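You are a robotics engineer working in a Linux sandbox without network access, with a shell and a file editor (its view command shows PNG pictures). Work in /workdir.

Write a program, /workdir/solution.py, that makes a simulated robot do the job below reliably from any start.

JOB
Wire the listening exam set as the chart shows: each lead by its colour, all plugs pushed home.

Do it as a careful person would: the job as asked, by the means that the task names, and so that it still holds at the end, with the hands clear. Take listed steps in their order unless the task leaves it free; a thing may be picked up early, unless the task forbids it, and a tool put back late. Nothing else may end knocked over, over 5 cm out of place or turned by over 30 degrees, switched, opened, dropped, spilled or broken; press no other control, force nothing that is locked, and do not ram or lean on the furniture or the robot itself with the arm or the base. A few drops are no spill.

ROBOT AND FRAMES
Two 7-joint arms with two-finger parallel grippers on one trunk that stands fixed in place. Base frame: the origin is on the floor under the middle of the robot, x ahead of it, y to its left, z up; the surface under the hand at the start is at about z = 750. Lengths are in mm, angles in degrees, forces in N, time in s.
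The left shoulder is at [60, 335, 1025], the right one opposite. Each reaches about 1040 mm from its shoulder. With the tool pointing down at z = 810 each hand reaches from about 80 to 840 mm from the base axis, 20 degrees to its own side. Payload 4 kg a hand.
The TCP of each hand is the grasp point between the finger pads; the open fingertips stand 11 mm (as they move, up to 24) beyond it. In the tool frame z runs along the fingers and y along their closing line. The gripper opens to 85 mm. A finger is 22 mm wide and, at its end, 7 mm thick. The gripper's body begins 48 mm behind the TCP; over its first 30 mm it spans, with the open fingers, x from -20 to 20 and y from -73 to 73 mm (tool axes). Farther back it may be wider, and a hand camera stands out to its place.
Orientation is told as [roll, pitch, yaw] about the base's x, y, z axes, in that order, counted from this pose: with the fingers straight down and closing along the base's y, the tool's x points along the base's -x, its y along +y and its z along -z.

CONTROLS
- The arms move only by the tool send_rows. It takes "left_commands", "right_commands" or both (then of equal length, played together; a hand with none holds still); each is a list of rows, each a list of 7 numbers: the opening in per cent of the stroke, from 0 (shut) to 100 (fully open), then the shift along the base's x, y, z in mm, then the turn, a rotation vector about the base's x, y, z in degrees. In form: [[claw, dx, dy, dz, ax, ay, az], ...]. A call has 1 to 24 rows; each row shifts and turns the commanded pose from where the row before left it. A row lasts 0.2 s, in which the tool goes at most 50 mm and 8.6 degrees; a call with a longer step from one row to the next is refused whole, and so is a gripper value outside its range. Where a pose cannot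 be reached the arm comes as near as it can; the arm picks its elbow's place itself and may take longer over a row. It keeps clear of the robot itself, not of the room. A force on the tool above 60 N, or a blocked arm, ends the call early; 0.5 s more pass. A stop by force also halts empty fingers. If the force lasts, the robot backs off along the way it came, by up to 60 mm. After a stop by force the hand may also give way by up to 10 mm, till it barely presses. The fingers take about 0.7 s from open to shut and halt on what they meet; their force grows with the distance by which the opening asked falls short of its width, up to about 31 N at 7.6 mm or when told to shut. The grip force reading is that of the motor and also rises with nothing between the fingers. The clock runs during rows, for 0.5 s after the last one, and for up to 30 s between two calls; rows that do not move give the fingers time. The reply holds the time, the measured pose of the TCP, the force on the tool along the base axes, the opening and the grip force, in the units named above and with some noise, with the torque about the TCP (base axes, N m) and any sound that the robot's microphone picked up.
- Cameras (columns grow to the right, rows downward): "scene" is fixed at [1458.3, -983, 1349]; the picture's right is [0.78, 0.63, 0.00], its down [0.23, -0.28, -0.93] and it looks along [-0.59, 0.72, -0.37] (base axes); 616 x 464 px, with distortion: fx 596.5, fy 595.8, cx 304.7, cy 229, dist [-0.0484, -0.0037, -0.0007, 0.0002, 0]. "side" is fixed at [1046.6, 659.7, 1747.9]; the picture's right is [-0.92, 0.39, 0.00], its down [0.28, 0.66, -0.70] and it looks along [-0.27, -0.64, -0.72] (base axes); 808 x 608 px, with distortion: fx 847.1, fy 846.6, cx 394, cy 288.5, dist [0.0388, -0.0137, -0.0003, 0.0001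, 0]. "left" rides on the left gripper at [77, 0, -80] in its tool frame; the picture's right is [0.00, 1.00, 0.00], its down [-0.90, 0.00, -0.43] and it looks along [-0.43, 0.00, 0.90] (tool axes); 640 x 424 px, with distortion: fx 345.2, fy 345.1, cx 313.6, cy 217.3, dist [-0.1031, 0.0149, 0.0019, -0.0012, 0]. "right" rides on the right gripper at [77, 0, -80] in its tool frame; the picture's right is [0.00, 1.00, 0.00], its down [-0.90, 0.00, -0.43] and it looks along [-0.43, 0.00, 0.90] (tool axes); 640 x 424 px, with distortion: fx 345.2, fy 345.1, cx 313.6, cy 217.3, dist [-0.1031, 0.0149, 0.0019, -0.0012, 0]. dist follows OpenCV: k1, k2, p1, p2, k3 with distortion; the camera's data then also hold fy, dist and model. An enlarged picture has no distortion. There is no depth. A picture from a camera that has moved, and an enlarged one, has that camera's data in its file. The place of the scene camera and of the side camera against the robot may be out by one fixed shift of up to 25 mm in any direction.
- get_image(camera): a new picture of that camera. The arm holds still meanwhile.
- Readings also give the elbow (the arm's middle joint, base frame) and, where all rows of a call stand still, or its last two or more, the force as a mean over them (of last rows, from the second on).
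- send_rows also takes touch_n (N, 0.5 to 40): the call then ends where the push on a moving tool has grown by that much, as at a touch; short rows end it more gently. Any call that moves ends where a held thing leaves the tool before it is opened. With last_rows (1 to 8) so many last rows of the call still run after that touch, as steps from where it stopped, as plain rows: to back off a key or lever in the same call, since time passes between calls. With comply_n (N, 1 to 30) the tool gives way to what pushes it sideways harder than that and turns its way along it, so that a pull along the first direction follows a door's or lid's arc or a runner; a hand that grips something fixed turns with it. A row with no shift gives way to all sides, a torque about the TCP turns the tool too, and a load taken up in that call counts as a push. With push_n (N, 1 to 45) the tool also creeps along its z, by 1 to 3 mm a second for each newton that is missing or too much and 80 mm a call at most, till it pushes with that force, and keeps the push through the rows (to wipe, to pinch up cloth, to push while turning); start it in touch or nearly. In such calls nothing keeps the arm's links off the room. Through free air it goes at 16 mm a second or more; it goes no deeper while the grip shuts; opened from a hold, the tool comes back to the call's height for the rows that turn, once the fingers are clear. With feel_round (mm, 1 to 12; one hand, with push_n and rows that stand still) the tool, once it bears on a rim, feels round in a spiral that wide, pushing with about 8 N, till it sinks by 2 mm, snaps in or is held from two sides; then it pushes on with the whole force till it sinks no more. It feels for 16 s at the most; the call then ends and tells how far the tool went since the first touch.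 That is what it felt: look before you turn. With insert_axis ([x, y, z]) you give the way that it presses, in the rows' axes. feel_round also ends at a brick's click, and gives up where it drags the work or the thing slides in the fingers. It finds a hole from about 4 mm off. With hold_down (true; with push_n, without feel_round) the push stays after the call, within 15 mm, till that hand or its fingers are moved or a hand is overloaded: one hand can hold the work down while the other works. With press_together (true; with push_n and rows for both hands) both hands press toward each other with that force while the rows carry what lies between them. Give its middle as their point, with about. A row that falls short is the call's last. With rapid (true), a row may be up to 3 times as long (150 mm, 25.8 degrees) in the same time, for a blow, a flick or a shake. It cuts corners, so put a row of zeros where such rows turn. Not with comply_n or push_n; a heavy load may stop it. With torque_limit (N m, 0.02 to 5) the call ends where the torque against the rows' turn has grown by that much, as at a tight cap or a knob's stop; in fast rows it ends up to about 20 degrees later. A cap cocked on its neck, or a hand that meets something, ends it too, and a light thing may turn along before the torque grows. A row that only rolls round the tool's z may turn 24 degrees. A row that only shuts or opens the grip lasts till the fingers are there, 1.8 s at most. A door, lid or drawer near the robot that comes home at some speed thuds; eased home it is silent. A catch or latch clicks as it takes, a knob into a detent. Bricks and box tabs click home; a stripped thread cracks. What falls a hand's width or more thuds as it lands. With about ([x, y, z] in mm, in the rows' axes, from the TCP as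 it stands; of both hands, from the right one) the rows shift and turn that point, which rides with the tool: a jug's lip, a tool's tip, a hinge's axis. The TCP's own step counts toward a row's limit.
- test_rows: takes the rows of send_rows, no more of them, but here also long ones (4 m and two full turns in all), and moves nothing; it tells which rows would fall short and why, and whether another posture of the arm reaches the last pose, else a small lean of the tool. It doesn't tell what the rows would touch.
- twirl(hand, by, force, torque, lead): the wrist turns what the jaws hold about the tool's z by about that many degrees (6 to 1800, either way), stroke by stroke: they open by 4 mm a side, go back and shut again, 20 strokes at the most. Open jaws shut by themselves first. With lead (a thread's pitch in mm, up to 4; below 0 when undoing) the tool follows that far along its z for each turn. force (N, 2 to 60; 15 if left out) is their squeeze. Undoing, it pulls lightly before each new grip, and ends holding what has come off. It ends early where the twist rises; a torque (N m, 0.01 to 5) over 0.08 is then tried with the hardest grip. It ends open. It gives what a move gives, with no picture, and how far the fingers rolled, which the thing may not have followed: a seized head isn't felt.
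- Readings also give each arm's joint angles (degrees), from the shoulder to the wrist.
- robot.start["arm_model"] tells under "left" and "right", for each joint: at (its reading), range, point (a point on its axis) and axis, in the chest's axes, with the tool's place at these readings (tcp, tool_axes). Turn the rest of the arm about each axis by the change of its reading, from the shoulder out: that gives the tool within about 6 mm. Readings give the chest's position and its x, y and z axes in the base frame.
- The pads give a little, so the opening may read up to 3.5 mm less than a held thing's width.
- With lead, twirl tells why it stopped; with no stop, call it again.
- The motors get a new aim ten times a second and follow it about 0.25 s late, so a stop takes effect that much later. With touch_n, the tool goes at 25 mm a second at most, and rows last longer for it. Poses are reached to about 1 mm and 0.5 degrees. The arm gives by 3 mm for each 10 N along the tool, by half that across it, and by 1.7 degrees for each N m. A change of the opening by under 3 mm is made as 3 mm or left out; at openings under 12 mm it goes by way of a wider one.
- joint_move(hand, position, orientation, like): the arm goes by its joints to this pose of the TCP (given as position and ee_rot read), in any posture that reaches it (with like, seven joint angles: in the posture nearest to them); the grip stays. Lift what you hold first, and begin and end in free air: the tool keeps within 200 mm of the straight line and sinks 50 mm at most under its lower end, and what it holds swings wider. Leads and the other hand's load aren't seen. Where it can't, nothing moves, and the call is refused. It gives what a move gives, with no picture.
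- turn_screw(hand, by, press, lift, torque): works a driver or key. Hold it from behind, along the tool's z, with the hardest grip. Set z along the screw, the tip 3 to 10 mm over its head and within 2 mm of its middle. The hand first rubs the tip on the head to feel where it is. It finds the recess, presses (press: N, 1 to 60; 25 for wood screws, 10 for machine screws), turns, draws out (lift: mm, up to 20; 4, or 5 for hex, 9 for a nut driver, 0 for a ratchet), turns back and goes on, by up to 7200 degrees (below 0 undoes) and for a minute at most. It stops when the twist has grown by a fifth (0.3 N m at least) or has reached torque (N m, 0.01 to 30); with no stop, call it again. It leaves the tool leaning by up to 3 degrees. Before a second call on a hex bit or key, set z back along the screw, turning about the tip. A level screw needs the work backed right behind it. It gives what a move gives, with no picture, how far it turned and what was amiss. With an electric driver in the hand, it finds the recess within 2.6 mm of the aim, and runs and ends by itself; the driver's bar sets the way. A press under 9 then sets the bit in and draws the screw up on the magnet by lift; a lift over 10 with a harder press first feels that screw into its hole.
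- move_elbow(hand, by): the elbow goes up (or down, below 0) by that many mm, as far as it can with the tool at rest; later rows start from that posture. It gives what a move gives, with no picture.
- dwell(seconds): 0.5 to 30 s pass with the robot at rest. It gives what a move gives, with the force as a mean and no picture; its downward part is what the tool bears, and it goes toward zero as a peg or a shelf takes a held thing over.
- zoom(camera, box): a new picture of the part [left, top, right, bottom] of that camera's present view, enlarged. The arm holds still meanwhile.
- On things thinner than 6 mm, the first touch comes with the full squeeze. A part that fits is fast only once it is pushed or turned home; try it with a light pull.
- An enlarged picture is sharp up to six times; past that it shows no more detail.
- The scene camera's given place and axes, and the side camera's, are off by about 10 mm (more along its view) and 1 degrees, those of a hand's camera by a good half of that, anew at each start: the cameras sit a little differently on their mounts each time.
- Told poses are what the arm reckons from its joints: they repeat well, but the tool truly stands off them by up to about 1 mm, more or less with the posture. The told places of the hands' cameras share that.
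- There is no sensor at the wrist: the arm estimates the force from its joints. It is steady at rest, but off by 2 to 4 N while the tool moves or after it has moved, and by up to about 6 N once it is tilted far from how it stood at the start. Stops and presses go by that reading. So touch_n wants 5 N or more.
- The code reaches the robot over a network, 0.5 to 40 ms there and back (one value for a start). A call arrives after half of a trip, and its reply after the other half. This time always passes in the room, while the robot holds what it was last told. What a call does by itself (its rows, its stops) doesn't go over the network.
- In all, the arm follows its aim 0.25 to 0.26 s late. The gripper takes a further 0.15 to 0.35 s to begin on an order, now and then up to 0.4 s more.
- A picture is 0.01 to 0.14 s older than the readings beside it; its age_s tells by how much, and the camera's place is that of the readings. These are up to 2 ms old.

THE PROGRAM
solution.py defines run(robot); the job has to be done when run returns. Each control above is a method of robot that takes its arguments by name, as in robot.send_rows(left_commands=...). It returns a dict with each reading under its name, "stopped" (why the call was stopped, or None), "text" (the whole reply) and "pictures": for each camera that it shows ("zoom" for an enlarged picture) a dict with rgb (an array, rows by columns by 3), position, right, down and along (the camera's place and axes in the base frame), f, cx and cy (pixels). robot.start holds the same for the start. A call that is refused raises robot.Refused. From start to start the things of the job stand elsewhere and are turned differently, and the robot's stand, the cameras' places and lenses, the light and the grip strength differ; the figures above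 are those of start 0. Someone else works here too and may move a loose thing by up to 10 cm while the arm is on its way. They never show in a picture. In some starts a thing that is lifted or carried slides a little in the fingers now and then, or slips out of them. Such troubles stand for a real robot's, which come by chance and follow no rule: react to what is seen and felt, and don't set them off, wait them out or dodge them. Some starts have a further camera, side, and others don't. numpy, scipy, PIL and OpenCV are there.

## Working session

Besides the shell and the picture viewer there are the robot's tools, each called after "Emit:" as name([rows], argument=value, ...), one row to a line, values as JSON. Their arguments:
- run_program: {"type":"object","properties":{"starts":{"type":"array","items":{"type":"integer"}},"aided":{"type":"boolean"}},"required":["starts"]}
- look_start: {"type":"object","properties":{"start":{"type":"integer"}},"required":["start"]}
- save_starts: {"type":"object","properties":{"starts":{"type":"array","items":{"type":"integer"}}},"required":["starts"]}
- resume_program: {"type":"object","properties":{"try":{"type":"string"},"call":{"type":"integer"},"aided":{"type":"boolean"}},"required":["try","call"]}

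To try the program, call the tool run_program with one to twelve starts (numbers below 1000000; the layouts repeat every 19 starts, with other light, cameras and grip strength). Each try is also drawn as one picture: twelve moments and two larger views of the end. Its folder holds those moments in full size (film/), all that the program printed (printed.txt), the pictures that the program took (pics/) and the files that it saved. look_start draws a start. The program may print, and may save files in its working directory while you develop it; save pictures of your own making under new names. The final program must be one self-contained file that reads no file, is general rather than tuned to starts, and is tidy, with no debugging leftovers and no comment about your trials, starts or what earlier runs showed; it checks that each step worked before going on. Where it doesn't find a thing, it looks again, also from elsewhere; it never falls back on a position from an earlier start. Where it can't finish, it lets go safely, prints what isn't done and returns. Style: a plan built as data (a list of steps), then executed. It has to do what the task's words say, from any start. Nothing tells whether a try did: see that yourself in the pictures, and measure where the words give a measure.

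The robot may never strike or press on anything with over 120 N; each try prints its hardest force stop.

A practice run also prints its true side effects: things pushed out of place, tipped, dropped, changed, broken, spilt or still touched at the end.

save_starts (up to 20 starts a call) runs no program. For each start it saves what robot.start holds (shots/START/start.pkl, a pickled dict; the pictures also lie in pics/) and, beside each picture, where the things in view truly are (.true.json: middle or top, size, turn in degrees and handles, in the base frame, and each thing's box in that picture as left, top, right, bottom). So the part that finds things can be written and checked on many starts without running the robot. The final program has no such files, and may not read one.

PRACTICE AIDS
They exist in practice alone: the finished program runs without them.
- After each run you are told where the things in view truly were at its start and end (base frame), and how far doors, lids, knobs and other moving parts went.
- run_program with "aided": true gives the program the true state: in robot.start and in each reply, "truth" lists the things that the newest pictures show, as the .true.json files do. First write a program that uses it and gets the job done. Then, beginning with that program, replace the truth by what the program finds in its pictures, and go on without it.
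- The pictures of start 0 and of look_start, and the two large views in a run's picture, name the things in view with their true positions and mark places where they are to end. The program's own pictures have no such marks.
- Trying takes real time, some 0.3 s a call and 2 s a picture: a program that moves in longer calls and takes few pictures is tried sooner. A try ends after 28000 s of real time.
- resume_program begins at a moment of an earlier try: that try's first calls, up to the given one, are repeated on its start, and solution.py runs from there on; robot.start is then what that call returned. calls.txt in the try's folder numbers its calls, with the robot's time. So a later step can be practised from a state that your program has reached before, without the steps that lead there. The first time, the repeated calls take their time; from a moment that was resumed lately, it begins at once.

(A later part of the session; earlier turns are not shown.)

```bash
cd /workdir; ls runs; for d in runs/007* ; do cut -c1-150 $d/printed.txt | sed 's/\[[-0-9., ]*\]//2' | head -70; done
```

```text
002_start0
003_start0
004_start0
005_start0
006_start0
007_start19
007_start20
007_start21
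007_start22
007_start23
007_start24
007_start25
007_start26
moved? [[642.0, -295.0, 761.0], ] [[642.0, -295.0, 761.0], [642.0, 125.0, 761.0]]
shut 7.6 left [642.2, 109.1, 780.2]  [-0.4, 0.7, 0.9] 13.9 29.6  
shut 7.6 right [642.0, -278.8, 780.5]  [0.9, -1.8, 1.8] 13.9 29.4  
front 15.7 right [629.3, -440.9, 809.6]  [-1.2, -0.2, 0.6] 13.9 30.1  
[[613.0, -441.0, 790.0], ]
seat 17.1 right [614.9, -440.1, 810.6]  [0.0, 0.0, 0.2] 13.9 29.9  
seat 17.8 right [612.3, -440.1, 810.5]  [-0.1, 0.6, 0.4] 13.9 29.8  
seat 18.6 right [610.6, -440.2, 810.8]  [2.3, 0.4, 0.4] 13.9 29.4  
seat 19.3 right [609.7, -440.3, 811.2]  [4.5, 0.7, -0.6] 13.9 29.4  
seat 20.0 right [608.8, -440.2, 811.3]  [6.9, 0.6, -1.2] 13.9 29.4  
seat 20.8 right [605.4, -440.1, 811.1]  [4.9, -0.4, -1.2] 13.9 29.6  
[[589.0, -440.0, 791.0], ]
OFF 3.2 23.3 right [601.4, -440.3, 865.8]  [-1.2, -0.5, -0.6] 22.4 0.1  
brace 26.1 right [556.4, -359.2, 838.7]  [-5.5, 0.2, 13.8] 0.0 23.8  
OFF 3.3 28.7 left [627.8, -137.7, 807.4]  [1.0, 1.7, -0.2] 13.9 29.5  
front 28.7 left [627.8, -137.7, 807.4]  [1.0, 1.7, -0.2] 13.9 29.5  
[[589.0, -440.0, 791.0], ]
seat 30.1 left [615.3, -136.4, 809.3]  [2.0, 0.2, -3.2] 13.9 29.2  
seat 30.8 left [613.6, -136.5, 809.3]  [1.9, -1.7, -1.1] 13.9 29.9  
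seat 31.6 left [611.0, -136.4, 809.6]  [3.1, -1.0, -1.3] 13.9 29.5  
seat 32.3 left [610.1, -136.1, 809.8]  [5.3, -1.8, -2.5] 13.9 30.1  
seat 33.0 left [607.0, -136.3, 809.8]  [4.7, -2.5, -1.4] 13.9 30.3  
seat 33.8 left [604.0, -136.5, 809.5]  [4.3, -1.8, -3.7] 13.9 29.6  
[[589.0, -440.0, 791.0], ]
OFF 2.2 36.3 left [625.2, -134.9, 803.4]  [-1.1, 2.2, -1.5] 22.4 0.1  
around 37.4 left [625.4, -135.7, 804.2]  [1.0, 0.9, -1.2] 8.8 0.1  
push 38.2 left [624.2, -135.3, 804.0]  [1.2, 0.9, -0.3] 9.2 0.5  
push 38.9 left [623.4, -135.7, 804.2]  [2.2, 0.7, 0.0] 8.8 0.5  
push 39.7 left [622.9, -135.2, 804.6]  [6.3, -0.4, -0.3] 9.2 0.6  
push 40.4 left [621.8, -135.2, 804.7]  [7.8, -0.2, 0.2] 9.2 0.6  
push 41.1 left [621.5, -135.1, 805.2]  [11.3, -1.7, -1.7] 9.2 1.2  
push 41.9 left [621.2, -134.6, 805.4]  [14.3, -3.2, -2.9] 9.2 2.0  
push 42.6 left [621.0, -134.6, 805.5]  [18.3, -4.6, -3.6] 9.2 1.6  
push 43.4 left [621.0, -134.6, 805.6]  [21.1, -5.7, -4.4] 9.2 1.5  
push 44.1 left [620.9, -134.5, 805.6]  [22.5, -6.2, -4.9] 9.2 1.6  
push 44.8 left [620.7, -134.4, 805.7]  [28.2, -8.6, -7.4] 9.5 2.5  
push 45.6 left [620.7, -134.5, 805.6]  [29.1, -8.5, -7.1] 9.5 2.3  
push 46.3 left [620.5, -134.4, 805.7]  [29.6, -8.7, -6.1] 9.5 2.7  
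push 47.0 left [620.4, -134.4, 805.7]  [31.0, -7.6, -6.3] 9.5 2.1  
push 47.8 left [620.1, -134.5, 805.8]  [31.1, -6.9, -6.3] 9.5 3.0  
push 48.5 left [618.4, -134.0, 805.6]  [31.1, -7.8, -5.3] 9.9 3.9  
push 49.2 left [607.9, -134.6, 806.0]  [26.0, -9.3, -3.6] 10.5 4.5  ['heard: snap']
other 49.2 right [556.5, -359.1, 838.7]  [-14.6, 0.9, 36.3] 0.0 24.3  ['heard: snap']
back 50.4 left [608.7, -135.6, 805.1]  [4.4, 0.3, 1.9] 9.2 0.5  
[[589.0, -440.0, 791.0], ]
OFF 18.5 53.4 right [558.6, -359.3, 870.3]  [-1.3, -0.7, 0.5] 0.0 24.7  
brace 58.4 left [555.5, -268.6, 839.2]  [-4.4, 3.3, 10.3] 0.0 23.2  
around 62.1 right [626.0, -441.7, 802.5]  [1.1, 0.9, 0.5] 9.9 1.0  
push 62.8 right [625.8, -442.0, 802.9]  [4.1, 0.6, -0.3] 9.9 0.3  
push 63.6 right [624.1, -442.0, 803.6]  [6.2, 0.0, -0.5] 9.9 0.5  
push 64.3 right [623.1, -441.3, 803.7]  [8.3, -0.2, -0.1] 9.9 0.7  
push 65.0 right [623.0, -441.4, 804.6]  [9.8, 0.2, -0.3] 9.9 0.5  
push 65.8 right [622.5, -441.3, 804.6]  [11.5, 0.9, -0.2] 9.9 1.5  
push 66.5 right [622.2, -441.0, 804.5]  [14.3, 0.5, -0.9] 10.5 1.1  
push 67.2 right [621.8, -440.7, 804.8]  [18.7, 0.9, -3.1] 10.5 1.1  
push 68.0 right [621.5, -440.5, 804.8]  [21.4, 1.0, -2.9] 10.5 0.9  
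push 68.7 right [620.2, -440.6, 804.8]  [22.3, 1.0, -5.3] 10.5 1.1  
push 69.5 right [620.1, -440.6, 804.8]  [25.8, 1.0, -6.4] 10.5 1.5  
push 70.9 right [614.8, -440.7, 804.6]  [20.5, 0.2, -0.1] 7.5 8.3  
push 71.6 right [613.5, -440.8, 804.7]  [21.8, 0.8, 0.0] 7.5 7.9  
push 72.4 right [613.2, -440.8, 804.8]  [22.6, 0.8, -0.1] 7.5 8.2  
push 73.1 right [609.5, -440.8, 804.5]  [20.8, 1.2, 0.0] 7.5 8.0  ['heard: snap']
other 73.1 left [558.7, -271.1, 839.1]  [-8.7, 6.2, 25.4] 0.0 23.4  ['heard: snap']
back 74.3 right [609.9, -441.0, 803.1]  [-4.0, 2.1, 4.4] 7.5 7.1  
[[573.0, -441.0, 791.0], ]
OFF 2.3 76.8 right [612.5, -442.3, 862.0]  [-1.5, 0.2, 0.7] 21.8 0.1  
OFF 22.8 78.5 left [558.6, -268.5, 866.4]  [-1.6, 0.8, 0.4] 0.0 23.3  
OFF 9.4 2.2 right [591.3, -352.9, 1037.9]  [-1.2, -0.4, -0.4] 85.2 0.0  
OFF 213.1 3.6 left [606.1, 229.7, 1011.5]  [1.0, -0.7, 0.1] 20.8 0.0  
OFF 215.7 3.6 right [591.4, -352.8, 1035.8]  [-1.3, -0.4, 0.7] 21.2 0.0  
OFF 208.2 4.3 left [612.1, 213.2, 982.4]  [0.8, -0.6, 0.9] 20.8 0.1  
OFF 244.7 4.3 right [590.7, -351.9, 1032.5]  [-0.2, 0.0, 1.1] 21.2 0.0  
moved? [[642.0, -294.0, 761.0], ] [[642.0, -294.0, 761.0], [647.0, 126.0, 761.0]]
OFF 208.1 6.2 left [615.5, 203.5, 963.2]  [0.2, -0.3, 1.4] 20.8 0.0  
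OFF 255.8 6.2 right [590.0, -350.8, 1019.6]  [0.4, 1.4, -0.5] 21.2 0.1  
shut 7.5 left [614.9, 203.5, 964.0]  [0.5, 0.0, 0.8] 0.0 27.0  
shut 7.5 right [590.0, -350.8, 1019.6]  [0.4, 1.0, -0.6] 0.0 25.5  
OFF 184.7 8.2 left [616.4, 200.0, 956.6]  [1.7, -0.5, 1.0] 0.0 27.8  
OFF 236.1 8.2 right [589.9, -350.6, 1017.5]  [-0.6, 1.4, 0.1] 0.0 25.9  
OFF 141.8 8.9 left [619.0, 192.3, 949.3]  [-0.1, -0.1, 1.5] 0.0 28.0  
OFF 193.7 8.9 right [589.4, -350.0, 1014.3]  [-0.6, 1.7, -0.1] 0.0 25.8  
OFF 323.6 9.6 left [621.0, 173.2, 943.5]  [-0.6, 1.0, -0.1] 0.0 27.4  
OFF 201.3 9.6 right [588.9, -350.8, 1013.0]  [-0.4, 0.8, -0.1] 0.0 25.5  
OFF 224.2 10.3 right [588.2, -351.5, 1012.5]  [-0.8, 1.3, 0.3] 0.0 25.5  
OFF 222.7 11.0 right [588.2, -351.6, 1010.9]  [0.5, 0.9, 0.5] 0.0 25.6  
front 11.0 right [588.2, -351.6, 1010.9]  [0.5, 0.9, 0.5] 0.0 25.6  
[[642.0, -294.0, 761.0], ]
OFF 169.4 21.1 right [549.4, -392.0, 959.6]  [0.5, 0.4, 0.8] 0.0 25.7  
seat 21.1 right [549.4, -392.0, 959.6]  [0.5, 0.4, 0.8] 0.0 25.7  
seat 21.8 right [546.0, -391.8, 959.4]  [0.0, 0.4, 0.5] 0.0 25.2  
seat 22.5 right [544.8, -391.2, 960.0]  [-0.4, 0.7, 0.7] 0.0 25.3  
seat 23.2 right [541.2, -391.6, 959.7]  [-0.8, 0.3, 1.1] 0.0 25.4  
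seat 23.9 right [539.0, -391.4, 960.0]  [-0.2, -0.5, 1.0] 0.0 25.6  
seat 24.6 right [536.9, -391.6, 960.0]  [0.2, -0.9, 0.5] 0.0 25.7  
[[642.0, -294.0, 761.0], ]
OFF 153.7 27.9 right [530.6, -391.3, 1013.3]  [0.3, -1.1, -0.5] 0.0 27.1  
OFF 174.2 28.6 right [529.7, -391.8, 1012.2]  [0.1, -0.7, -2.0] 0.0 27.5  
brace 29.5 right [531.6, -391.8, 1001.0]  [-0.8, 0.1, 1.3] 0.0 27.6  
front 35.5 left [631.4, -133.9, 809.7]  [-0.4, 1.2, -0.3] 0.0 26.8  
[[642.0, -294.0, 761.0], ]
seat 37.0 left [617.1, -136.0, 810.3]  [0.7, 0.1, -0.2] 0.0 27.2  
seat 37.7 left [614.0, -135.7, 809.6]  [0.2, -0.5, -0.1] 0.0 27.3  
seat 38.4 left [612.2, -135.0, 809.4]  [1.3, -0.6, 0.0] 0.0 27.4  
seat 39.1 left [609.4, -135.0, 810.3]  [1.6, -0.2, 0.1] 0.0 27.0  
seat 39.8 left [607.0, -135.1, 809.8]  [0.9, -0.1, -0.1] 0.0 26.8  
seat 40.5 left [604.2, -135.5, 810.4]  [0.7, 0.3, -1.2] 0.0 27.4  
[[642.0, -294.0, 761.0], ]
around 43.8 left [627.9, -135.6, 802.9]  [-0.8, 0.4, 1.3] 10.0 0.1  
push 44.5 left [626.7, -135.9, 803.3]  [-0.3, 0.2, 0.6] 10.0 0.0  
push 45.2 left [623.4, -135.6, 802.6]  [0.3, 1.3, 0.3] 10.0 0.0  
push 45.9 left [622.0, -136.1, 804.5]  [0.0, 1.3, 0.1] 10.0 0.1  
push 46.7 left [619.8, -135.2, 802.8]  [-0.4, 1.3, 0.0] 10.0 0.0  
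push 47.4 left [618.1, -135.5, 803.6]  [-0.1, 0.7, 0.8] 10.0 0.0  
push 48.1 left [616.0, -135.7, 803.0]  [0.3, 0.3, 0.7] 10.0 0.1  
push 48.8 left [613.8, -135.4, 803.2]  [1.2, 0.5, 0.0] 10.0 0.0  
push 49.5 left [612.4, -135.9, 804.4]  [1.2, -0.1, 0.1] 10.0 0.1  
push 50.2 left [610.3, -136.2, 803.9]  [1.1, 0.1, 0.2] 10.0 0.1  
push 51.0 left [607.7, -135.6, 803.0]  [1.0, -0.5, 0.0] 10.0 0.0  
push 51.6 left [606.2, -135.7, 803.5]  [0.5, -0.5, -0.1] 10.0 0.1  
push 52.4 left [604.1, -135.9, 803.0]  [-0.3, -0.6, 0.1] 10.0 0.1  
push 53.0 left [601.9, -136.5, 803.7]  [-0.4, -0.7, 0.5] 10.0 0.0  
push 53.8 left [599.8, -135.7, 803.7]  [0.6, 0.0, 0.5] 10.0 0.1  
push 54.5 left [598.6, -135.8, 803.6]  [0.2, -0.3, 0.4] 10.0 0.0  
push 55.2 left [595.6, -135.7, 803.8]  [0.6, -0.1, 0.8] 10.0 0.1  
push 55.9 left [594.0, -135.7, 803.5]  [0.9, -0.5, 0.6] 10.0 0.1  
push 56.6 left [592.1, -135.3, 803.3]  [0.3, -0.5, 0.6] 10.0 0.1  
push 57.3 left [589.7, -135.9, 803.7]  [0.5, -0.8, -0.1] 10.0 0.0  
push 58.0 left [588.3, -135.9, 803.5]  [1.3, 0.2, -0.2] 10.0 0.2  
other 58.0 right [534.5, -391.5, 986.0]  [-0.2, -0.2, -0.4] 0.0 27.4  
back 59.2 left [602.8, -135.7, 803.2]  [0.1, -0.8, 0.4] 10.0 0.0  
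[[642.0, -294.0, 761.0], ]
OFF 25.3 62.2 right [533.2, -392.5, 1010.8]  [0.7, -0.9, -0.5] 0.0 27.4  
OFF 179.8 63.4 right [532.6, -392.9, 1009.7]  [0.5, -0.5, -0.4] 22.0 0.0  
OFF 60.8 63.4 left [602.3, -134.1, 863.2]  [0.7, 1.2, 0.2] 22.0 0.0  
brace 68.6 left [554.6, -266.5, 838.8]  [-4.2, 3.5, 10.5] 0.0 27.3  
OFF 229.8 70.4 right [532.5, -394.6, 1008.8]  [-0.5, 0.1, -0.9] 22.0 0.0  
around 71.5 right [532.0, -394.3, 1009.5]  [-0.6, 0.2, -0.3] 10.0 0.0  
moved? [[642.0, -295.0, 761.0], ] [[642.0, -295.0, 761.0], [642.0, 125.0, 761.0]]
shut 7.6 left [641.8, 109.5, 780.0]  [-0.5, -1.1, 1.7] 13.6 44.8  
shut 7.6 right [642.4, -278.5, 780.6]  [-1.7, 1.4, 2.1] 13.9 44.8  
front 15.1 right [628.7, -440.0, 809.7]  [0.0, -0.1, -0.6] 13.9 44.4  
[[612.0, -440.0, 790.0], ]
seat 16.5 right [615.0, -440.6, 810.3]  [1.4, 1.0, 0.1] 13.9 44.9  
seat 17.2 right [613.5, -440.6, 810.1]  [2.2, 1.9, -0.1] 13.9 44.4  
seat 17.9 right [612.0, -440.6, 810.7]  [5.3, 2.4, -1.0] 13.9 45.0  
seat 18.7 right [611.2, -440.6, 810.9]  [6.8, 1.7, -1.2] 13.9 44.4  
seat 19.4 right [607.7, -440.6, 810.7]  [5.3, 2.4, -1.4] 13.9 44.5  
seat 20.1 right [605.4, -440.5, 810.8]  [5.3, 2.2, -0.6] 13.9 44.3  
[[589.0, -440.0, 791.0], ]
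OFF 3.2 22.6 right [601.6, -440.7, 865.6]  [0.3, 0.5, -0.9] 22.4 0.0  
brace 25.4 right [556.0, -359.4, 839.0]  [-5.4, -0.6, 17.1] 0.0 32.8  
front 28.3 left [628.9, -134.8, 808.8]  [-1.2, 0.0, -0.2] 13.6 44.4  
[[589.0, -440.0, 791.0], ]
OFF 2.8 29.6 left [617.7, -136.1, 810.7]  [4.2, -0.8, -2.6] 13.6 44.5  
seat 29.6 left [617.7, -136.1, 810.7]  [4.2, -0.8, -2.6] 13.6 44.5  
seat 30.4 left [617.4, -135.9, 810.8]  [7.0, -1.7, -2.6] 13.6 44.5  
seat 31.1 left [617.2, -135.9, 810.9]  [11.0, -3.5, -3.7] 13.6 45.0  
seat 31.8 left [608.0, -136.8, 809.9]  [2.5, -0.4, -1.8] 13.6 44.3  
seat 32.6 left [607.9, -136.7, 810.0]  [5.1, -2.1, -4.8] 13.6 44.9  
seat 33.3 left [607.6, -136.5, 810.3]  [8.3, -2.9, -4.0] 13.6 44.9  
[[589.0, -440.0, 791.0], ]
OFF 4.3 35.8 left [621.8, -137.4, 803.4]  [-0.5, -1.1, 1.1] 22.4 0.1  
around 37.5 left [622.0, -137.3, 803.1]  [1.9, -0.7, 1.1] 13.9 21.3  
push 38.3 left [621.9, -137.0, 803.4]  [4.5, -1.4, 0.6] 13.6 21.9  
push 39.0 left [621.3, -136.6, 804.3]  [7.4, -2.3, 0.0] 13.9 21.4  
push 39.8 left [620.3, -136.6, 804.3]  [9.9, -3.1, 0.2] 13.9 21.6  
push 40.5 left [616.9, -136.9, 805.0]  [6.5, -2.8, 0.1] 13.9 21.0  
push 41.2 left [615.4, -136.6, 805.2]  [6.2, -2.6, 0.2] 13.6 21.1  
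push 42.0 left [614.6, -136.7, 805.2]  [9.2, -2.7, -0.1] 13.6 20.9  
push 42.7 left [614.1, -136.5, 805.4]  [12.3, -3.7, -0.3] 13.9 20.9  
push 43.4 left [613.7, -136.4, 805.5]  [14.2, -4.1, -0.7] 13.9 20.8  
push 44.1 left [613.2, -136.1, 806.2]  [17.0, -5.2, -2.2] 13.9 21.7  
push 44.9 left [613.0, -135.9, 806.3]  [20.4, -6.6, -3.5] 13.9 21.9  
push 45.6 left [611.8, -135.8, 806.6]  [20.7, -5.4, -2.2] 13.9 21.6  
push 46.3 left [610.2, -136.0, 806.7]  [21.7, -6.6, -2.4] 13.9 22.4  
push 47.1 left [608.8, -136.0, 806.9]  [22.9, -7.8, -3.7] 13.9 22.5  
push 47.8 left [607.8, -136.0, 807.1]  [22.8, -6.8, -2.9] 13.9 22.3  
push 48.5 left [605.9, -136.2, 807.5]  [22.8, -6.0, -1.8] 13.9 22.7  
push 49.2 left [604.5, -136.1, 807.3]  [24.8, -7.4, -2.9] 13.9 22.6  
push 50.0 left [602.6, -136.1, 807.6]  [26.0, -9.3, -3.0] 13.9 22.4  
push 50.7 left [601.1, -136.2, 807.9]  [25.7, -8.5, -3.0] 13.9 22.6  
push 51.4 left [599.8, -136.2, 807.9]  [26.1, -8.5, -3.5] 13.9 22.7  
push 52.2 left [598.0, -136.3, 808.3]  [26.7, -8.3, -3.6] 13.9 22.3  
other 52.2 right [556.1, -359.3, 839.0]  [-18.3, 0.1, 38.1] 0.0 35.3  
back 53.3 left [598.1, -137.3, 807.1]  [4.2, -1.7, 2.0] 13.9 22.2  
[[589.0, -440.0, 791.0], ]
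OFF 4.1 55.9 left [597.2, -131.0, 862.7]  [-1.1, -0.8, -0.4] 22.4 0.0  
OFF 19.3 56.8 right [558.5, -359.4, 869.8]  [-0.2, 1.4, -0.2] 0.0 32.8  
OFF 2.2 60.5 left [553.7, -267.3, 866.0]  [0.1, -0.6, 0.6] 0.0 36.1  
brace 62.4 left [555.3, -268.0, 839.4]  [-4.0, 4.7, 12.2] 0.0 36.6  
around 65.8 right [626.6, -441.1, 801.9]  [0.9, 0.5, -0.6] 9.9 0.4  
push 66.5 right [624.9, -441.0, 802.9]  [0.9, 0.9, -0.4] 9.9 0.1  
push 67.3 right [624.5, -440.9, 803.2]  [5.0, 1.1, -2.0] 9.9 0.4  
push 68.0 right [624.2, -440.7, 803.1]  [7.1, 1.5, -1.7] 9.9 0.3  
push 68.7 right [623.5, -440.5, 803.9]  [8.9, 1.2, -2.1] 9.9 0.7  
push 69.4 right [623.3, -440.6, 804.4]  [11.2, 2.0, -1.9] 9.9 0.5  
push 70.2 right [622.8, -440.4, 804.5]  [14.5, 1.4, -3.0] 9.9 0.6  
push 70.9 right [622.5, -440.4, 804.5]  [17.5, 0.9, -3.3] 9.9 0.4  
push 71.6 right [622.1, -440.6, 804.5]  [21.7, 0.0, -3.7] 9.9 1.1  
push 72.4 right [621.9, -440.6, 804.6]  [24.3, 0.6, -5.5] 9.9 0.7  
push 73.1 right [621.6, -440.6, 804.7]  [26.7, 0.4, -6.2] 9.9 0.8  
push 73.8 right [615.5, -441.7, 804.7]  [21.1, -0.1, -4.7] 9.9 0.5  
push 74.5 right [615.2, -441.6, 804.8]  [22.8, -0.2, -4.7] 9.9 0.3  
push 75.3 right [612.7, -441.7, 804.5]  [21.1, -0.7, -4.8] 9.9 0.4  
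push 76.0 right [609.9, -441.7, 804.7]  [19.9, -1.4, -3.3] 9.9 0.6  ['heard: snap']
other 76.0 left [558.8, -270.7, 839.3]  [-7.6, 6.0, 26.5] 0.0 35.9  ['heard: snap']
back 77.2 right [612.9, -441.2, 801.5]  [0.2, -0.6, -0.2] 9.9 0.1  
OFF 2.6 5.3 left [695.0, 156.8, 807.4]  [-0.2, -0.1, 0.5] 21.6 0.0  
moved? [[696.0, -247.0, 761.0], ] [[696.0, -247.0, 761.0], [694.0, 173.0, 761.0]]
shut 8.8 left [693.7, 157.6, 779.8]  [1.2, 2.2, 3.5] 14.1 37.9  
shut 8.8 right [695.6, -230.8, 779.6]  [0.2, 0.2, 1.5] 13.7 37.9  
front 16.1 right [683.5, -392.2, 809.3]  [0.2, -1.5, 0.8] 13.7 37.9  
[[666.0, -391.0, 791.0], ]
OFF 5.3 17.4 right [674.7, -393.0, 811.7]  [11.2, -1.3, -2.1] 13.7 37.6  
seat 17.4 right [674.7, -393.0, 811.7]  [11.2, -1.3, -2.1] 13.7 37.6  
seat 18.2 right [673.5, -393.1, 812.6]  [12.3, -1.8, -1.4] 13.7 37.7  
seat 18.9 right [672.0, -393.1, 813.5]  [14.3, -1.2, -0.5] 13.7 37.5  
seat 19.6 right [669.8, -393.1, 814.5]  [14.2, -0.7, -0.1] 13.7 37.5  
seat 20.3 right [668.0, -393.3, 814.9]  [15.4, -0.1, 0.3] 13.7 37.4  
seat 21.1 right [666.0, -393.4, 815.5]  [15.5, -0.4, 2.1] 13.7 38.0  
[[656.0, -399.0, 761.0], ]
OFF 10.5 23.6 right [655.7, -393.7, 865.3]  [0.1, -0.9, -0.6] 22.5 0.0  
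brace 26.4 right [610.5, -312.1, 839.0]  [-4.8, -1.7, 15.3] 0.0 27.0  
front 29.0 left [682.7, -87.4, 809.5]  [-0.3, -0.6, 1.2] 13.7 37.6  
< truncated lines 239-344 >
...ush 63.4 right [674.7, -442.0, 803.0]  [0.0, -0.2, 1.3] 10.0 0.0  
push 64.1 right [672.6, -441.1, 803.1]  [0.3, -0.1, 1.1] 10.0 0.1  
push 64.8 right [670.8, -441.4, 803.4]  [0.6, -0.1, 0.3] 10.0 0.1  
push 65.5 right [668.8, -441.7, 803.3]  [0.5, -0.1, 0.6] 10.0 0.1  
push 66.2 right [667.0, -441.8, 802.9]  [0.9, -0.2, 0.8] 10.0 0.1  
push 66.9 right [665.2, -441.9, 802.9]  [0.3, -0.1, 1.6] 10.0 0.0  
push 67.7 right [662.9, -441.9, 803.4]  [1.5, -0.9, 1.1] 10.0 0.0  
push 68.3 right [660.6, -441.2, 803.3]  [1.3, -0.8, 1.3] 10.0 0.1  
push 69.0 right [658.8, -441.3, 803.9]  [1.7, -0.9, 0.8] 10.0 0.1  
push 69.8 right [657.3, -441.6, 803.2]  [1.8, -0.8, 0.7] 10.0 0.1  
push 70.5 right [654.5, -441.6, 802.9]  [1.8, -0.9, 1.0] 10.0 0.1  
push 71.2 right [652.9, -441.3, 802.8]  [1.9, -0.4, 1.2] 10.0 0.0  
push 71.9 right [650.7, -441.4, 803.6]  [1.7, -0.5, 1.4] 10.0 0.1  
push 72.6 right [648.6, -441.0, 803.3]  [1.2, -0.3, 1.3] 10.0 0.1  
push 73.3 right [646.6, -441.6, 803.7]  [0.7, -0.2, 1.6] 10.0 0.1  
push 74.0 right [644.5, -441.1, 803.4]  [0.8, -0.1, 1.9] 10.0 0.0  
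push 74.7 right [642.8, -441.3, 803.7]  [0.8, -0.4, 1.6] 10.0 0.0  
push 75.4 right [641.0, -441.8, 803.2]  [1.2, -0.3, 0.9] 10.0 0.1  
moved? [[692.0, -195.0, 761.0], ] [[692.0, -195.0, 761.0], [692.0, 225.0, 761.0]]
shut 8.9 left [691.9, 208.8, 779.8]  [-0.1, 2.9, -0.2] 13.6 25.9  
shut 8.9 right [691.6, -178.6, 780.1]  [-0.3, -0.8, -3.0] 14.1 27.1  
front 17.7 right [679.1, -340.8, 809.3]  [-1.0, -0.8, -0.2] 14.1 26.6  
[[664.0, -341.0, 790.0], ]
OFF 7.4 19.1 right [671.5, -340.7, 813.5]  [12.3, 0.7, -1.7] 14.1 26.7  
seat 19.1 right [671.5, -340.7, 813.5]  [12.3, 0.7, -1.7] 14.1 26.7  
seat 19.8 right [670.1, -340.9, 814.2]  [13.9, 0.4, -0.4] 14.1 27.2  
seat 20.5 right [668.3, -340.9, 814.5]  [15.0, -0.1, 0.0] 14.1 27.3  
seat 21.2 right [665.5, -341.2, 815.0]  [13.7, 0.3, 0.9] 14.1 27.4  
seat 21.9 right [664.1, -341.3, 815.2]  [14.8, 0.8, 0.5] 14.1 26.8  
seat 22.6 right [658.6, -341.6, 814.0]  [9.7, -0.5, 1.1] 14.1 27.4  
[[652.0, -348.0, 760.0], ]
OFF 7.5 25.3 right [651.2, -340.8, 865.6]  [-0.4, 0.6, -2.3] 22.4 0.0  
brace 28.2 right [605.2, -259.8, 838.5]  [-8.7, -0.7, 14.8] 0.0 22.1  
front 30.9 left [679.8, -37.6, 809.5]  [1.0, 2.3, -1.4] 14.1 26.3  
[[652.0, -348.0, 760.0], ]
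OFF 5.5 32.2 left [670.3, -36.8, 811.5]  [11.3, 0.1, -2.5] 14.1 26.8  
seat 32.2 left [670.3, -36.8, 811.5]  [11.3, 0.1, -2.5] 14.1 26.8  
seat 32.9 left [670.2, -36.6, 811.8]  [13.7, -0.5, -2.9] 13.6 26.5  
seat 33.6 left [669.9, -36.1, 812.2]  [17.2, 0.1, -2.5] 14.1 27.2  
seat 34.3 left [669.7, -36.0, 813.3]  [21.4, -1.4, -3.4] 14.1 27.4  
seat 35.0 left [669.4, -35.6, 814.9]  [24.4, -1.0, -2.9] 14.1 26.6  
seat 35.7 left [668.8, -35.3, 816.5]  [26.9, -1.9, -1.1] 14.1 26.7  
[[652.0, -348.0, 760.0], ]
around 39.1 left [676.5, -38.1, 803.0]  [1.0, 1.5, 1.0] 9.1 0.0  
push 39.8 left [673.9, -37.9, 802.7]  [1.8, 1.8, -1.2] 9.1 0.1  
push 40.5 left [672.5, -38.4, 802.8]  [1.7, 1.4, -0.8] 9.1 0.1  
push 41.2 left [670.2, -38.0, 802.7]  [1.8, 2.4, -1.7] 9.1 0.1  
push 41.9 left [668.2, -38.3, 802.9]  [1.3, 3.1, -1.2] 9.1 0.1  
push 42.8 left [666.2, -38.0, 803.1]  [-0.1, 2.3, -1.5] 9.1 0.1  
push 43.5 left [663.9, -38.2, 803.4]  [0.7, 1.9, -0.7] 9.1 0.1  
push 44.2 left [662.0, -38.7, 802.6]  [1.1, 1.9, -0.4] 9.1 0.1  
push 44.9 left [659.7, -38.2, 802.6]  [2.4, 1.6, -0.9] 9.1 0.0  
push 45.6 left [657.8, -38.5, 803.2]  [1.9, 1.9, 0.1] 9.1 0.0  
push 46.3 left [656.6, -37.8, 803.3]  [1.5, 3.2, -0.8] 9.1 0.1  
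push 47.0 left [654.1, -38.2, 802.5]  [2.0, 3.1, -0.9] 9.1 0.2  
push 47.9 left [652.1, -37.8, 802.8]  [1.9, 2.4, -0.9] 9.1 0.0  
push 48.6 left [650.3, -38.3, 803.1]  [0.7, 2.9, -1.8] 9.1 0.2  
push 49.5 left [648.1, -38.0, 803.2]  [1.3, 2.2, -0.8] 9.1 0.1  
push 50.2 left [646.5, -38.4, 802.8]  [1.5, 2.4, -1.0] 9.1 0.0  
push 50.9 left [644.2, -38.3, 802.5]  [0.3, 1.8, 0.1] 9.1 0.0  
push 51.6 left [642.2, -38.3, 802.5]  [0.7, 1.5, 0.1] 9.1 0.0  
push 52.4 left [640.0, -37.7, 802.8]  [0.4, 2.3, -0.2] 9.1 0.1  
push 53.1 left [638.0, -38.1, 803.0]  [0.8, 2.3, -1.9] 9.1 0.1  
push 53.9 left [635.7, -37.7, 802.4]  [0.3, 1.1, -0.9] 9.1 0.0  
other 53.9 right [605.7, -259.3, 838.5]  [-19.2, -1.3, 35.4] 0.0 21.9  
back 55.0 left [650.7, -37.9, 802.6]  [0.6, 1.9, -1.6] 9.1 0.1  
[[652.0, -348.0, 760.0], ]
OFF 20.3 57.9 right [609.3, -259.8, 868.5]  [1.0, 0.0, -1.7] 0.0 21.7  
brace 62.8 left [606.0, -170.7, 839.2]  [-2.9, 3.9, 8.5] 0.0 21.1  
around 66.2 right [676.3, -341.9, 802.4]  [-1.9, 0.1, -1.2] 9.9 0.0  
push 66.9 right [674.4, -341.4, 802.1]  [-1.6, -0.8, -2.3] 9.9 0.0  
push 67.6 right [672.0, -341.6, 801.6]  [-0.9, -0.2, -1.7] 9.9 0.1  
push 68.3 right [670.0, -341.8, 801.7]  [-1.6, -0.9, -1.4] 9.9 0.2  
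push 69.0 right [668.3, -341.9, 802.5]  [-2.2, -0.5, -2.3] 9.9 0.0  
push 69.7 right [666.1, -341.9, 802.2]  [-2.2, -0.4, -2.2] 9.9 0.0  
push 70.4 right [664.5, -341.5, 802.1]  [-1.5, -0.8, -1.7] 9.9 0.1  
push 71.1 right [662.8, -341.6, 802.0]  [-1.5, -0.8, -2.1] 9.9 0.0  
push 71.8 right [659.7, -341.7, 802.3]  [-1.2, 0.9, -1.8] 9.9 0.0  
push 72.5 right [658.1, -341.7, 801.9]  [-1.6, -0.4, -1.3] 9.9 0.1  
push 73.2 right [656.4, -341.0, 802.7]  [-1.3, -1.1, -1.9] 9.9 0.0  
push 74.0 right [654.4, -340.9, 802.4]  [-1.9, -0.8, -1.8] 9.9 0.1  
push 74.7 right [651.7, -341.5, 802.2]  [-1.2, -0.4, -1.1] 9.9 0.0  
push 75.5 right [649.8, -341.6, 801.8]  [-0.5, 0.8, -1.0] 9.9 0.0  
push 76.2 right [648.3, -341.9, 802.6]  [-1.3, 1.1, -1.1] 9.9 0.0  
push 76.9 right [646.3, -341.6, 802.0]  [-0.7, 0.8, -1.6] 9.9 0.1  
push 77.6 right [644.0, -341.6, 801.7]  [-0.4, 1.5, -1.3] 9.9 0.0  
push 78.3 right [642.4, -341.2, 802.4]  [0.1, 0.7, -0.5] 9.9 0.0  
push 79.0 right [640.1, -341.1, 801.9]  [1.0, 1.0, -0.8] 9.9 0.1  
moved? [[642.0, -245.0, 761.0], ] [[642.0, -245.0, 761.0], [642.0, 175.0, 761.0]]
shut 9.8 left [642.0, 159.0, 779.7]  [-1.1, -0.3, 0.9] 13.7 35.7  
shut 9.8 right [641.5, -228.4, 779.4]  [1.8, 0.7, 0.0] 13.7 35.8  
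front 17.9 right [630.0, -390.2, 810.3]  [3.5, 1.2, 0.1] 13.7 36.1  
[[612.0, -390.0, 792.0], ]
OFF 7.1 19.2 right [621.1, -390.5, 813.6]  [17.4, 0.5, 0.3] 13.7 36.2  
seat 19.2 right [621.1, -390.5, 813.6]  [17.4, 0.5, 0.3] 13.7 36.2  
seat 19.9 right [619.6, -390.4, 813.7]  [18.7, 1.2, 0.7] 13.7 35.7  
seat 20.6 right [617.4, -390.5, 814.2]  [19.1, -1.8, -0.2] 13.7 35.8  
seat 21.4 right [611.6, -390.8, 812.1]  [13.6, -2.4, 1.0] 13.7 35.9  
seat 22.1 right [609.3, -390.6, 812.4]  [13.9, -1.2, -1.1] 13.7 35.5  
seat 22.8 right [606.3, -390.6, 812.1]  [14.7, 0.1, 0.9] 13.7 36.0  
[[598.0, -397.0, 760.0], ]
OFF 6.4 25.2 right [599.4, -390.9, 865.2]  [0.3, -0.5, 0.3] 22.4 0.1  
brace 27.9 right [555.8, -309.1, 839.8]  [-8.7, -1.7, 16.8] 0.0 25.5  
front 30.5 left [629.2, -88.3, 810.0]  [1.3, -0.1, -1.1] 13.7 36.0  
[[598.0, -397.0, 760.0], ]
OFF 3.8 31.8 left [618.6, -87.5, 811.2]  [5.7, -0.1, -2.8] 13.7 36.4  
seat 31.8 left [618.6, -87.5, 811.2]  [5.7, -0.1, -2.8] 13.7 36.4  
seat 32.5 left [618.5, -87.5, 811.5]  [8.5, -0.1, -2.2] 13.7 36.2  
seat 33.2 left [618.1, -86.8, 811.7]  [13.7, -2.1, -3.6] 13.7 35.1  
seat 33.9 left [618.0, -86.7, 812.0]  [16.2, -2.6, -3.6] 14.0 36.1  
seat 34.6 left [617.8, -86.2, 812.9]  [19.7, -3.9, -4.7] 14.0 35.5  
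seat 35.3 left [617.6, -85.9, 813.8]  [22.8, -5.0, -4.4] 14.0 35.7  
[[599.0, -398.0, 760.0], ]
around 38.6 left [626.3, -87.7, 802.9]  [0.6, 2.4, -1.2] 8.8 0.0  
push 39.3 left [624.0, -87.3, 803.1]  [-0.1, 1.8, -1.0] 8.8 0.1  
push 40.0 left [622.2, -87.6, 803.1]  [1.5, 1.9, -1.3] 8.8 0.2  
push 40.7 left [619.8, -87.3, 802.6]  [1.0, 1.0, -0.3] 8.8 0.1  
push 41.4 left [618.1, -88.0, 802.7]  [0.1, 1.8, -0.5] 8.8 0.2  
push 42.1 left [615.8, -87.8, 802.6]  [-1.0, 2.0, -1.0] 8.8 0.0  
push 43.0 left [614.0, -87.8, 802.8]  [0.0, 1.0, -0.1] 8.8 0.1  
push 43.7 left [611.3, -87.4, 802.6]  [-0.1, 0.4, -0.8] 8.8 0.0  
push 44.5 left [610.1, -87.4, 802.8]  [0.8, 1.7, -0.8] 8.8 0.0  
push 45.2 left [608.0, -88.2, 803.0]  [0.7, 2.0, -1.0] 8.8 0.1  
push 45.9 left [606.7, -87.5, 803.0]  [0.5, 1.5, -2.1] 8.8 0.0  
push 46.6 left [604.6, -87.4, 803.0]  [1.2, 1.6, -3.2] 8.8 0.0  
push 47.3 left [602.2, -87.8, 803.3]  [0.6, 1.4, -1.9] 8.8 0.0  
push 48.0 left [600.3, -87.7, 803.5]  [0.6, 1.8, -1.6] 8.8 0.0  
push 48.7 left [598.2, -87.7, 802.0]  [1.2, 1.4, -1.6] 8.8 0.0  
push 49.4 left [596.3, -87.8, 802.8]  [0.2, 1.3, -0.9] 8.8 0.0  
push 50.1 left [593.6, -87.5, 802.5]  [-1.0, 0.3, -0.8] 8.8 0.0  
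push 50.8 left [591.7, -87.8, 803.5]  [-1.0, -0.1, -0.1] 8.8 0.1  
push 51.6 left [590.4, -88.0, 803.1]  [-0.4, -0.5, 1.1] 8.8 0.1  
push 52.3 left [588.2, -87.8, 802.6]  [-0.3, 1.4, 0.3] 8.8 0.1  
push 53.0 left [585.8, -87.3, 802.2]  [1.0, 1.5, 0.1] 8.8 0.1  
other 53.0 right [555.8, -309.1, 839.8]  [-17.0, -2.9, 36.5] 0.0 26.1  
back 54.2 left [601.3, -87.4, 802.6]  [-1.0, 1.2, -0.6] 8.8 0.0  
[[599.0, -398.0, 760.0], ]
OFF 20.0 58.0 right [558.6, -310.0, 870.0]  [1.9, -1.5, -0.6] 0.0 25.6  
brace 62.8 left [556.0, -221.1, 839.3]  [-4.4, 4.3, 11.7] 0.0 28.2  
around 66.4 right [626.2, -392.1, 802.5]  [0.1, 0.3, -0.3] 10.0 0.1  
push 67.1 right [624.2, -391.7, 803.1]  [2.3, 0.0, -1.4] 10.0 0.0  
push 67.8 right [621.8, -391.2, 802.4]  [1.1, -0.3, -1.1] 10.0 0.1  
push 68.5 right [619.7, -391.7, 803.1]  [1.8, 0.3, -1.8] 10.0 0.1  
push 69.2 right [617.8, -391.6, 803.0]  [1.8, 0.4, -0.3] 10.0 0.1  
push 69.9 right [615.9, -391.6, 802.9]  [1.6, 0.6, -0.2] 10.0 0.0  
push 70.6 right [614.5, -391.8, 802.5]  [0.7, 0.3, 0.7] 10.0 0.0  
push 71.3 right [612.6, -391.6, 802.2]  [1.9, 0.5, 0.0] 10.0 0.0  
push 72.0 right [610.2, -391.7, 803.0]  [1.8, 0.8, -0.6] 10.0 0.0  
push 72.7 right [608.0, -391.5, 802.3]  [0.5, 0.2, -0.8] 10.0 0.0  
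push 73.5 right [605.9, -391.7, 803.0]  [0.5, -0.5, -1.7] 10.0 0.0  
push 74.2 right [604.2, -391.6, 802.6]  [0.4, 0.6, -3.2] 10.0 0.0  
push 74.8 right [602.4, -391.9, 803.1]  [1.5, 1.2, -1.6] 10.0 0.1  
push 75.6 right [600.4, -391.7, 802.7]  [2.1, 1.2, -0.7] 10.0 0.2  
push 76.3 right [598.4, -391.2, 802.3]  [1.1, 0.4, -0.6] 10.0 0.1  
push 77.0 right [595.9, -392.0, 802.3]  [0.9, -0.3, -0.9] 10.0 0.1  
push 77.7 right [594.1, -391.5, 802.5]  [2.5, 0.2, -1.0] 10.0 0.1  
push 78.4 right [591.9, -391.2, 802.2]  [0.5, -1.3, -1.2] 10.0 0.1  
push 79.1 right [589.9, -391.6, 802.1]  [1.6, -0.4, -0.3] 10.0 0.1  
moved? [[642.0, -295.0, 761.0], ] [[642.0, -295.0, 761.0], [642.0, 125.0, 761.0]]
shut 9.2 left [642.4, 109.5, 781.8]  [-0.9, -1.0, 0.2] 14.1 34.1  
shut 9.2 right [642.1, -278.3, 780.6]  [-0.7, 0.7, 0.1] 14.1 34.5  
front 17.5 right [628.6, -440.8, 809.3]  [-0.1, 2.0, 0.3] 14.1 34.6  
[[612.0, -441.0, 790.0], ]
OFF 9.4 18.8 right [623.8, -440.1, 813.3]  [12.7, 1.4, -1.4] 14.1 33.7  
seat 18.8 right [623.8, -440.1, 813.3]  [12.7, 1.4, -1.4] 14.1 33.7  
seat 19.5 right [621.2, -440.2, 814.1]  [12.8, -0.8, -2.0] 14.1 34.0  
seat 20.2 right [619.7, -440.4, 814.7]  [15.7, 1.3, -0.1] 14.1 33.9  
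seat 20.9 right [617.4, -440.3, 815.4]  [14.4, -0.1, 1.8] 14.1 33.4  
seat 21.6 right [616.2, -440.2, 815.8]  [14.8, -0.5, -0.1] 14.1 34.0  
seat 22.4 right [609.7, -440.1, 813.8]  [9.1, -1.7, 1.0] 14.1 34.0  
[[603.0, -449.0, 760.0], ]
OFF 8.0 24.6 right [601.6, -440.5, 865.6]  [-0.9, 0.2, -1.3] 22.4 0.1  
brace 27.3 right [556.2, -360.0, 838.6]  [-5.4, 0.9, 15.2] 0.0 23.7  
front 29.9 left [629.2, -136.4, 810.6]  [0.2, -0.9, -0.9] 14.1 33.6  
[[603.0, -448.0, 760.0], ]
OFF 5.6 31.2 left [620.4, -134.4, 810.0]  [8.3, -2.6, -3.6] 14.1 34.1  
seat 31.2 left [620.4, -134.4, 810.0]  [8.3, -2.6, -3.6] 14.1 34.1  
seat 31.9 left [620.2, -134.2, 810.3]  [10.1, -4.6, -3.4] 14.1 34.0  
seat 32.7 left [619.9, -133.5, 810.9]  [14.3, -5.4, -4.1] 14.1 34.7  
seat 33.4 left [619.8, -133.2, 811.3]  [16.4, -5.9, -5.0] 14.1 33.7  
seat 34.1 left [619.4, -132.8, 812.0]  [20.7, -7.6, -4.4] 14.1 33.9  
seat 34.8 left [619.3, -132.7, 812.7]  [24.3, -6.7, -3.7] 14.1 34.0  
[[604.0, -449.0, 760.0], ]
around 38.0 left [625.9, -137.1, 803.8]  [-0.6, -0.6, 1.3] 9.1 0.1  
push 38.7 left [623.3, -137.1, 803.6]  [0.1, -1.9, -1.7] 9.1 0.1  
push 39.4 left [621.5, -137.1, 802.5]  [-1.4, -2.6, -0.3] 9.1 0.1  
push 40.1 left [619.3, -137.1, 803.2]  [0.3, -1.0, -1.5] 9.1 0.1  
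push 40.8 left [617.3, -137.0, 803.5]  [-1.1, -2.7, -2.8] 9.1 0.0  
push 41.5 left [615.5, -137.0, 803.5]  [-1.2, -2.3, -1.7] 9.1 0.0  
push 42.2 left [613.8, -137.5, 803.2]  [-0.5, -0.4, 0.9] 9.1 0.0  
push 43.1 left [611.4, -136.9, 804.1]  [-0.8, -1.5, -0.8] 9.1 0.0  
push 43.8 left [609.2, -136.9, 802.8]  [0.2, -2.6, -0.4] 9.1 0.0  
push 44.5 left [607.4, -137.4, 803.5]  [-0.3, -1.0, -0.5] 9.1 0.1  
push 45.2 left [605.4, -137.3, 803.1]  [-0.5, -3.8, 0.9] 9.1 0.0  
push 45.9 left [603.1, -137.3, 803.2]  [-2.1, -2.7, -1.5] 9.1 0.0  
push 46.7 left [601.3, -137.4, 803.5]  [-1.8, -1.4, -1.6] 9.1 0.0  
push 47.4 left [599.5, -137.4, 803.1]  [-1.7, -1.6, -0.7] 9.1 0.0  
push 48.1 left [597.3, -137.0, 803.1]  [0.4, -1.9, 0.4] 9.1 0.0  
push 48.8 left [594.8, -137.0, 802.9]  [-1.7, -3.4, 0.7] 9.1 0.0  
push 49.5 left [593.2, -137.1, 803.5]  [-0.4, -0.9, -1.3] 9.1 0.2  
push 50.2 left [592.1, -136.9, 803.1]  [-1.3, -1.3, -0.4] 9.1 0.0  
push 50.9 left [589.7, -137.2, 803.1]  [-1.6, -1.8, -1.2] 9.1 0.0  
push 51.6 left [587.6, -137.5, 803.8]  [-0.6, -1.2, -0.9] 9.1 0.1  
push 52.3 left [585.2, -137.5, 803.3]  [-0.8, -2.0, -1.3] 9.1 0.0  
other 52.3 right [556.3, -360.0, 838.6]  [-16.7, 0.2, 37.3] 0.0 24.2  
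back 53.5 left [600.7, -136.9, 802.7]  [-1.5, -1.7, 0.1] 9.1 0.1  
[[604.0, -449.0, 760.0], ]
OFF 19.3 56.4 right [558.8, -360.0, 869.5]  [-0.4, 1.3, -0.3] 0.0 24.3  
brace 61.5 left [556.0, -268.2, 839.1]  [-4.1, 1.8, 9.3] 0.0 25.6  
around 64.8 right [626.1, -440.8, 802.6]  [-0.9, 1.3, -0.7] 10.1 0.1  
push 65.6 right [624.2, -440.4, 803.3]  [-1.6, 0.8, 0.3] 10.1 0.0  
push 66.3 right [622.5, -440.4, 802.9]  [1.4, -0.7, -1.6] 10.1 0.0  
push 67.0 right [620.8, -440.9, 803.2]  [0.5, 1.1, -0.2] 10.1 0.0  
push 67.7 right [618.9, -440.8, 803.0]  [-0.1, 0.7, -1.2] 10.1 0.1  
push 68.4 right [617.1, -440.4, 802.9]  [-0.3, 0.2, -0.2] 10.1 0.0  
push 69.1 right [614.9, -440.9, 803.2]  [-0.1, -0.2, -0.7] 10.1 0.1  
push 69.8 right [612.7, -440.9, 802.7]  [-0.7, 0.7, -0.1] 10.1 0.2  
push 70.5 right [611.0, -440.4, 803.2]  [-0.1, -0.3, -0.3] 10.1 0.0  
push 71.2 right [608.9, -440.3, 802.6]  [0.1, 1.3, -1.1] 10.1 0.0  
push 72.0 right [606.3, -440.8, 802.1]  [-1.1, 1.1, -1.6] 10.1 0.0  
push 72.7 right [604.5, -440.4, 802.9]  [0.4, 0.1, -1.2] 10.1 0.0  
push 73.4 right [602.8, -440.5, 803.0]  [0.5, 1.2, 0.6] 10.1 0.0  
push 74.1 right [601.1, -440.3, 802.7]  [0.2, -0.6, 0.1] 10.1 0.0  
push 74.8 right [598.0, -440.5, 802.4]  [0.4, -0.1, -1.4] 10.1 0.1  
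push 75.5 right [596.1, -440.7, 803.1]  [-1.4, 0.3, -0.4] 10.1 0.2  
push 76.2 right [594.5, -440.4, 803.1]  [0.6, 0.6, -1.0] 10.1 0.0  
push 76.9 right [592.5, -440.4, 802.8]  [-2.5, 0.3, -1.1] 10.1 0.0  
push 77.6 right [590.7, -440.0, 803.2]  [-1.1, 1.0, -1.2] 10.1 0.0  
```

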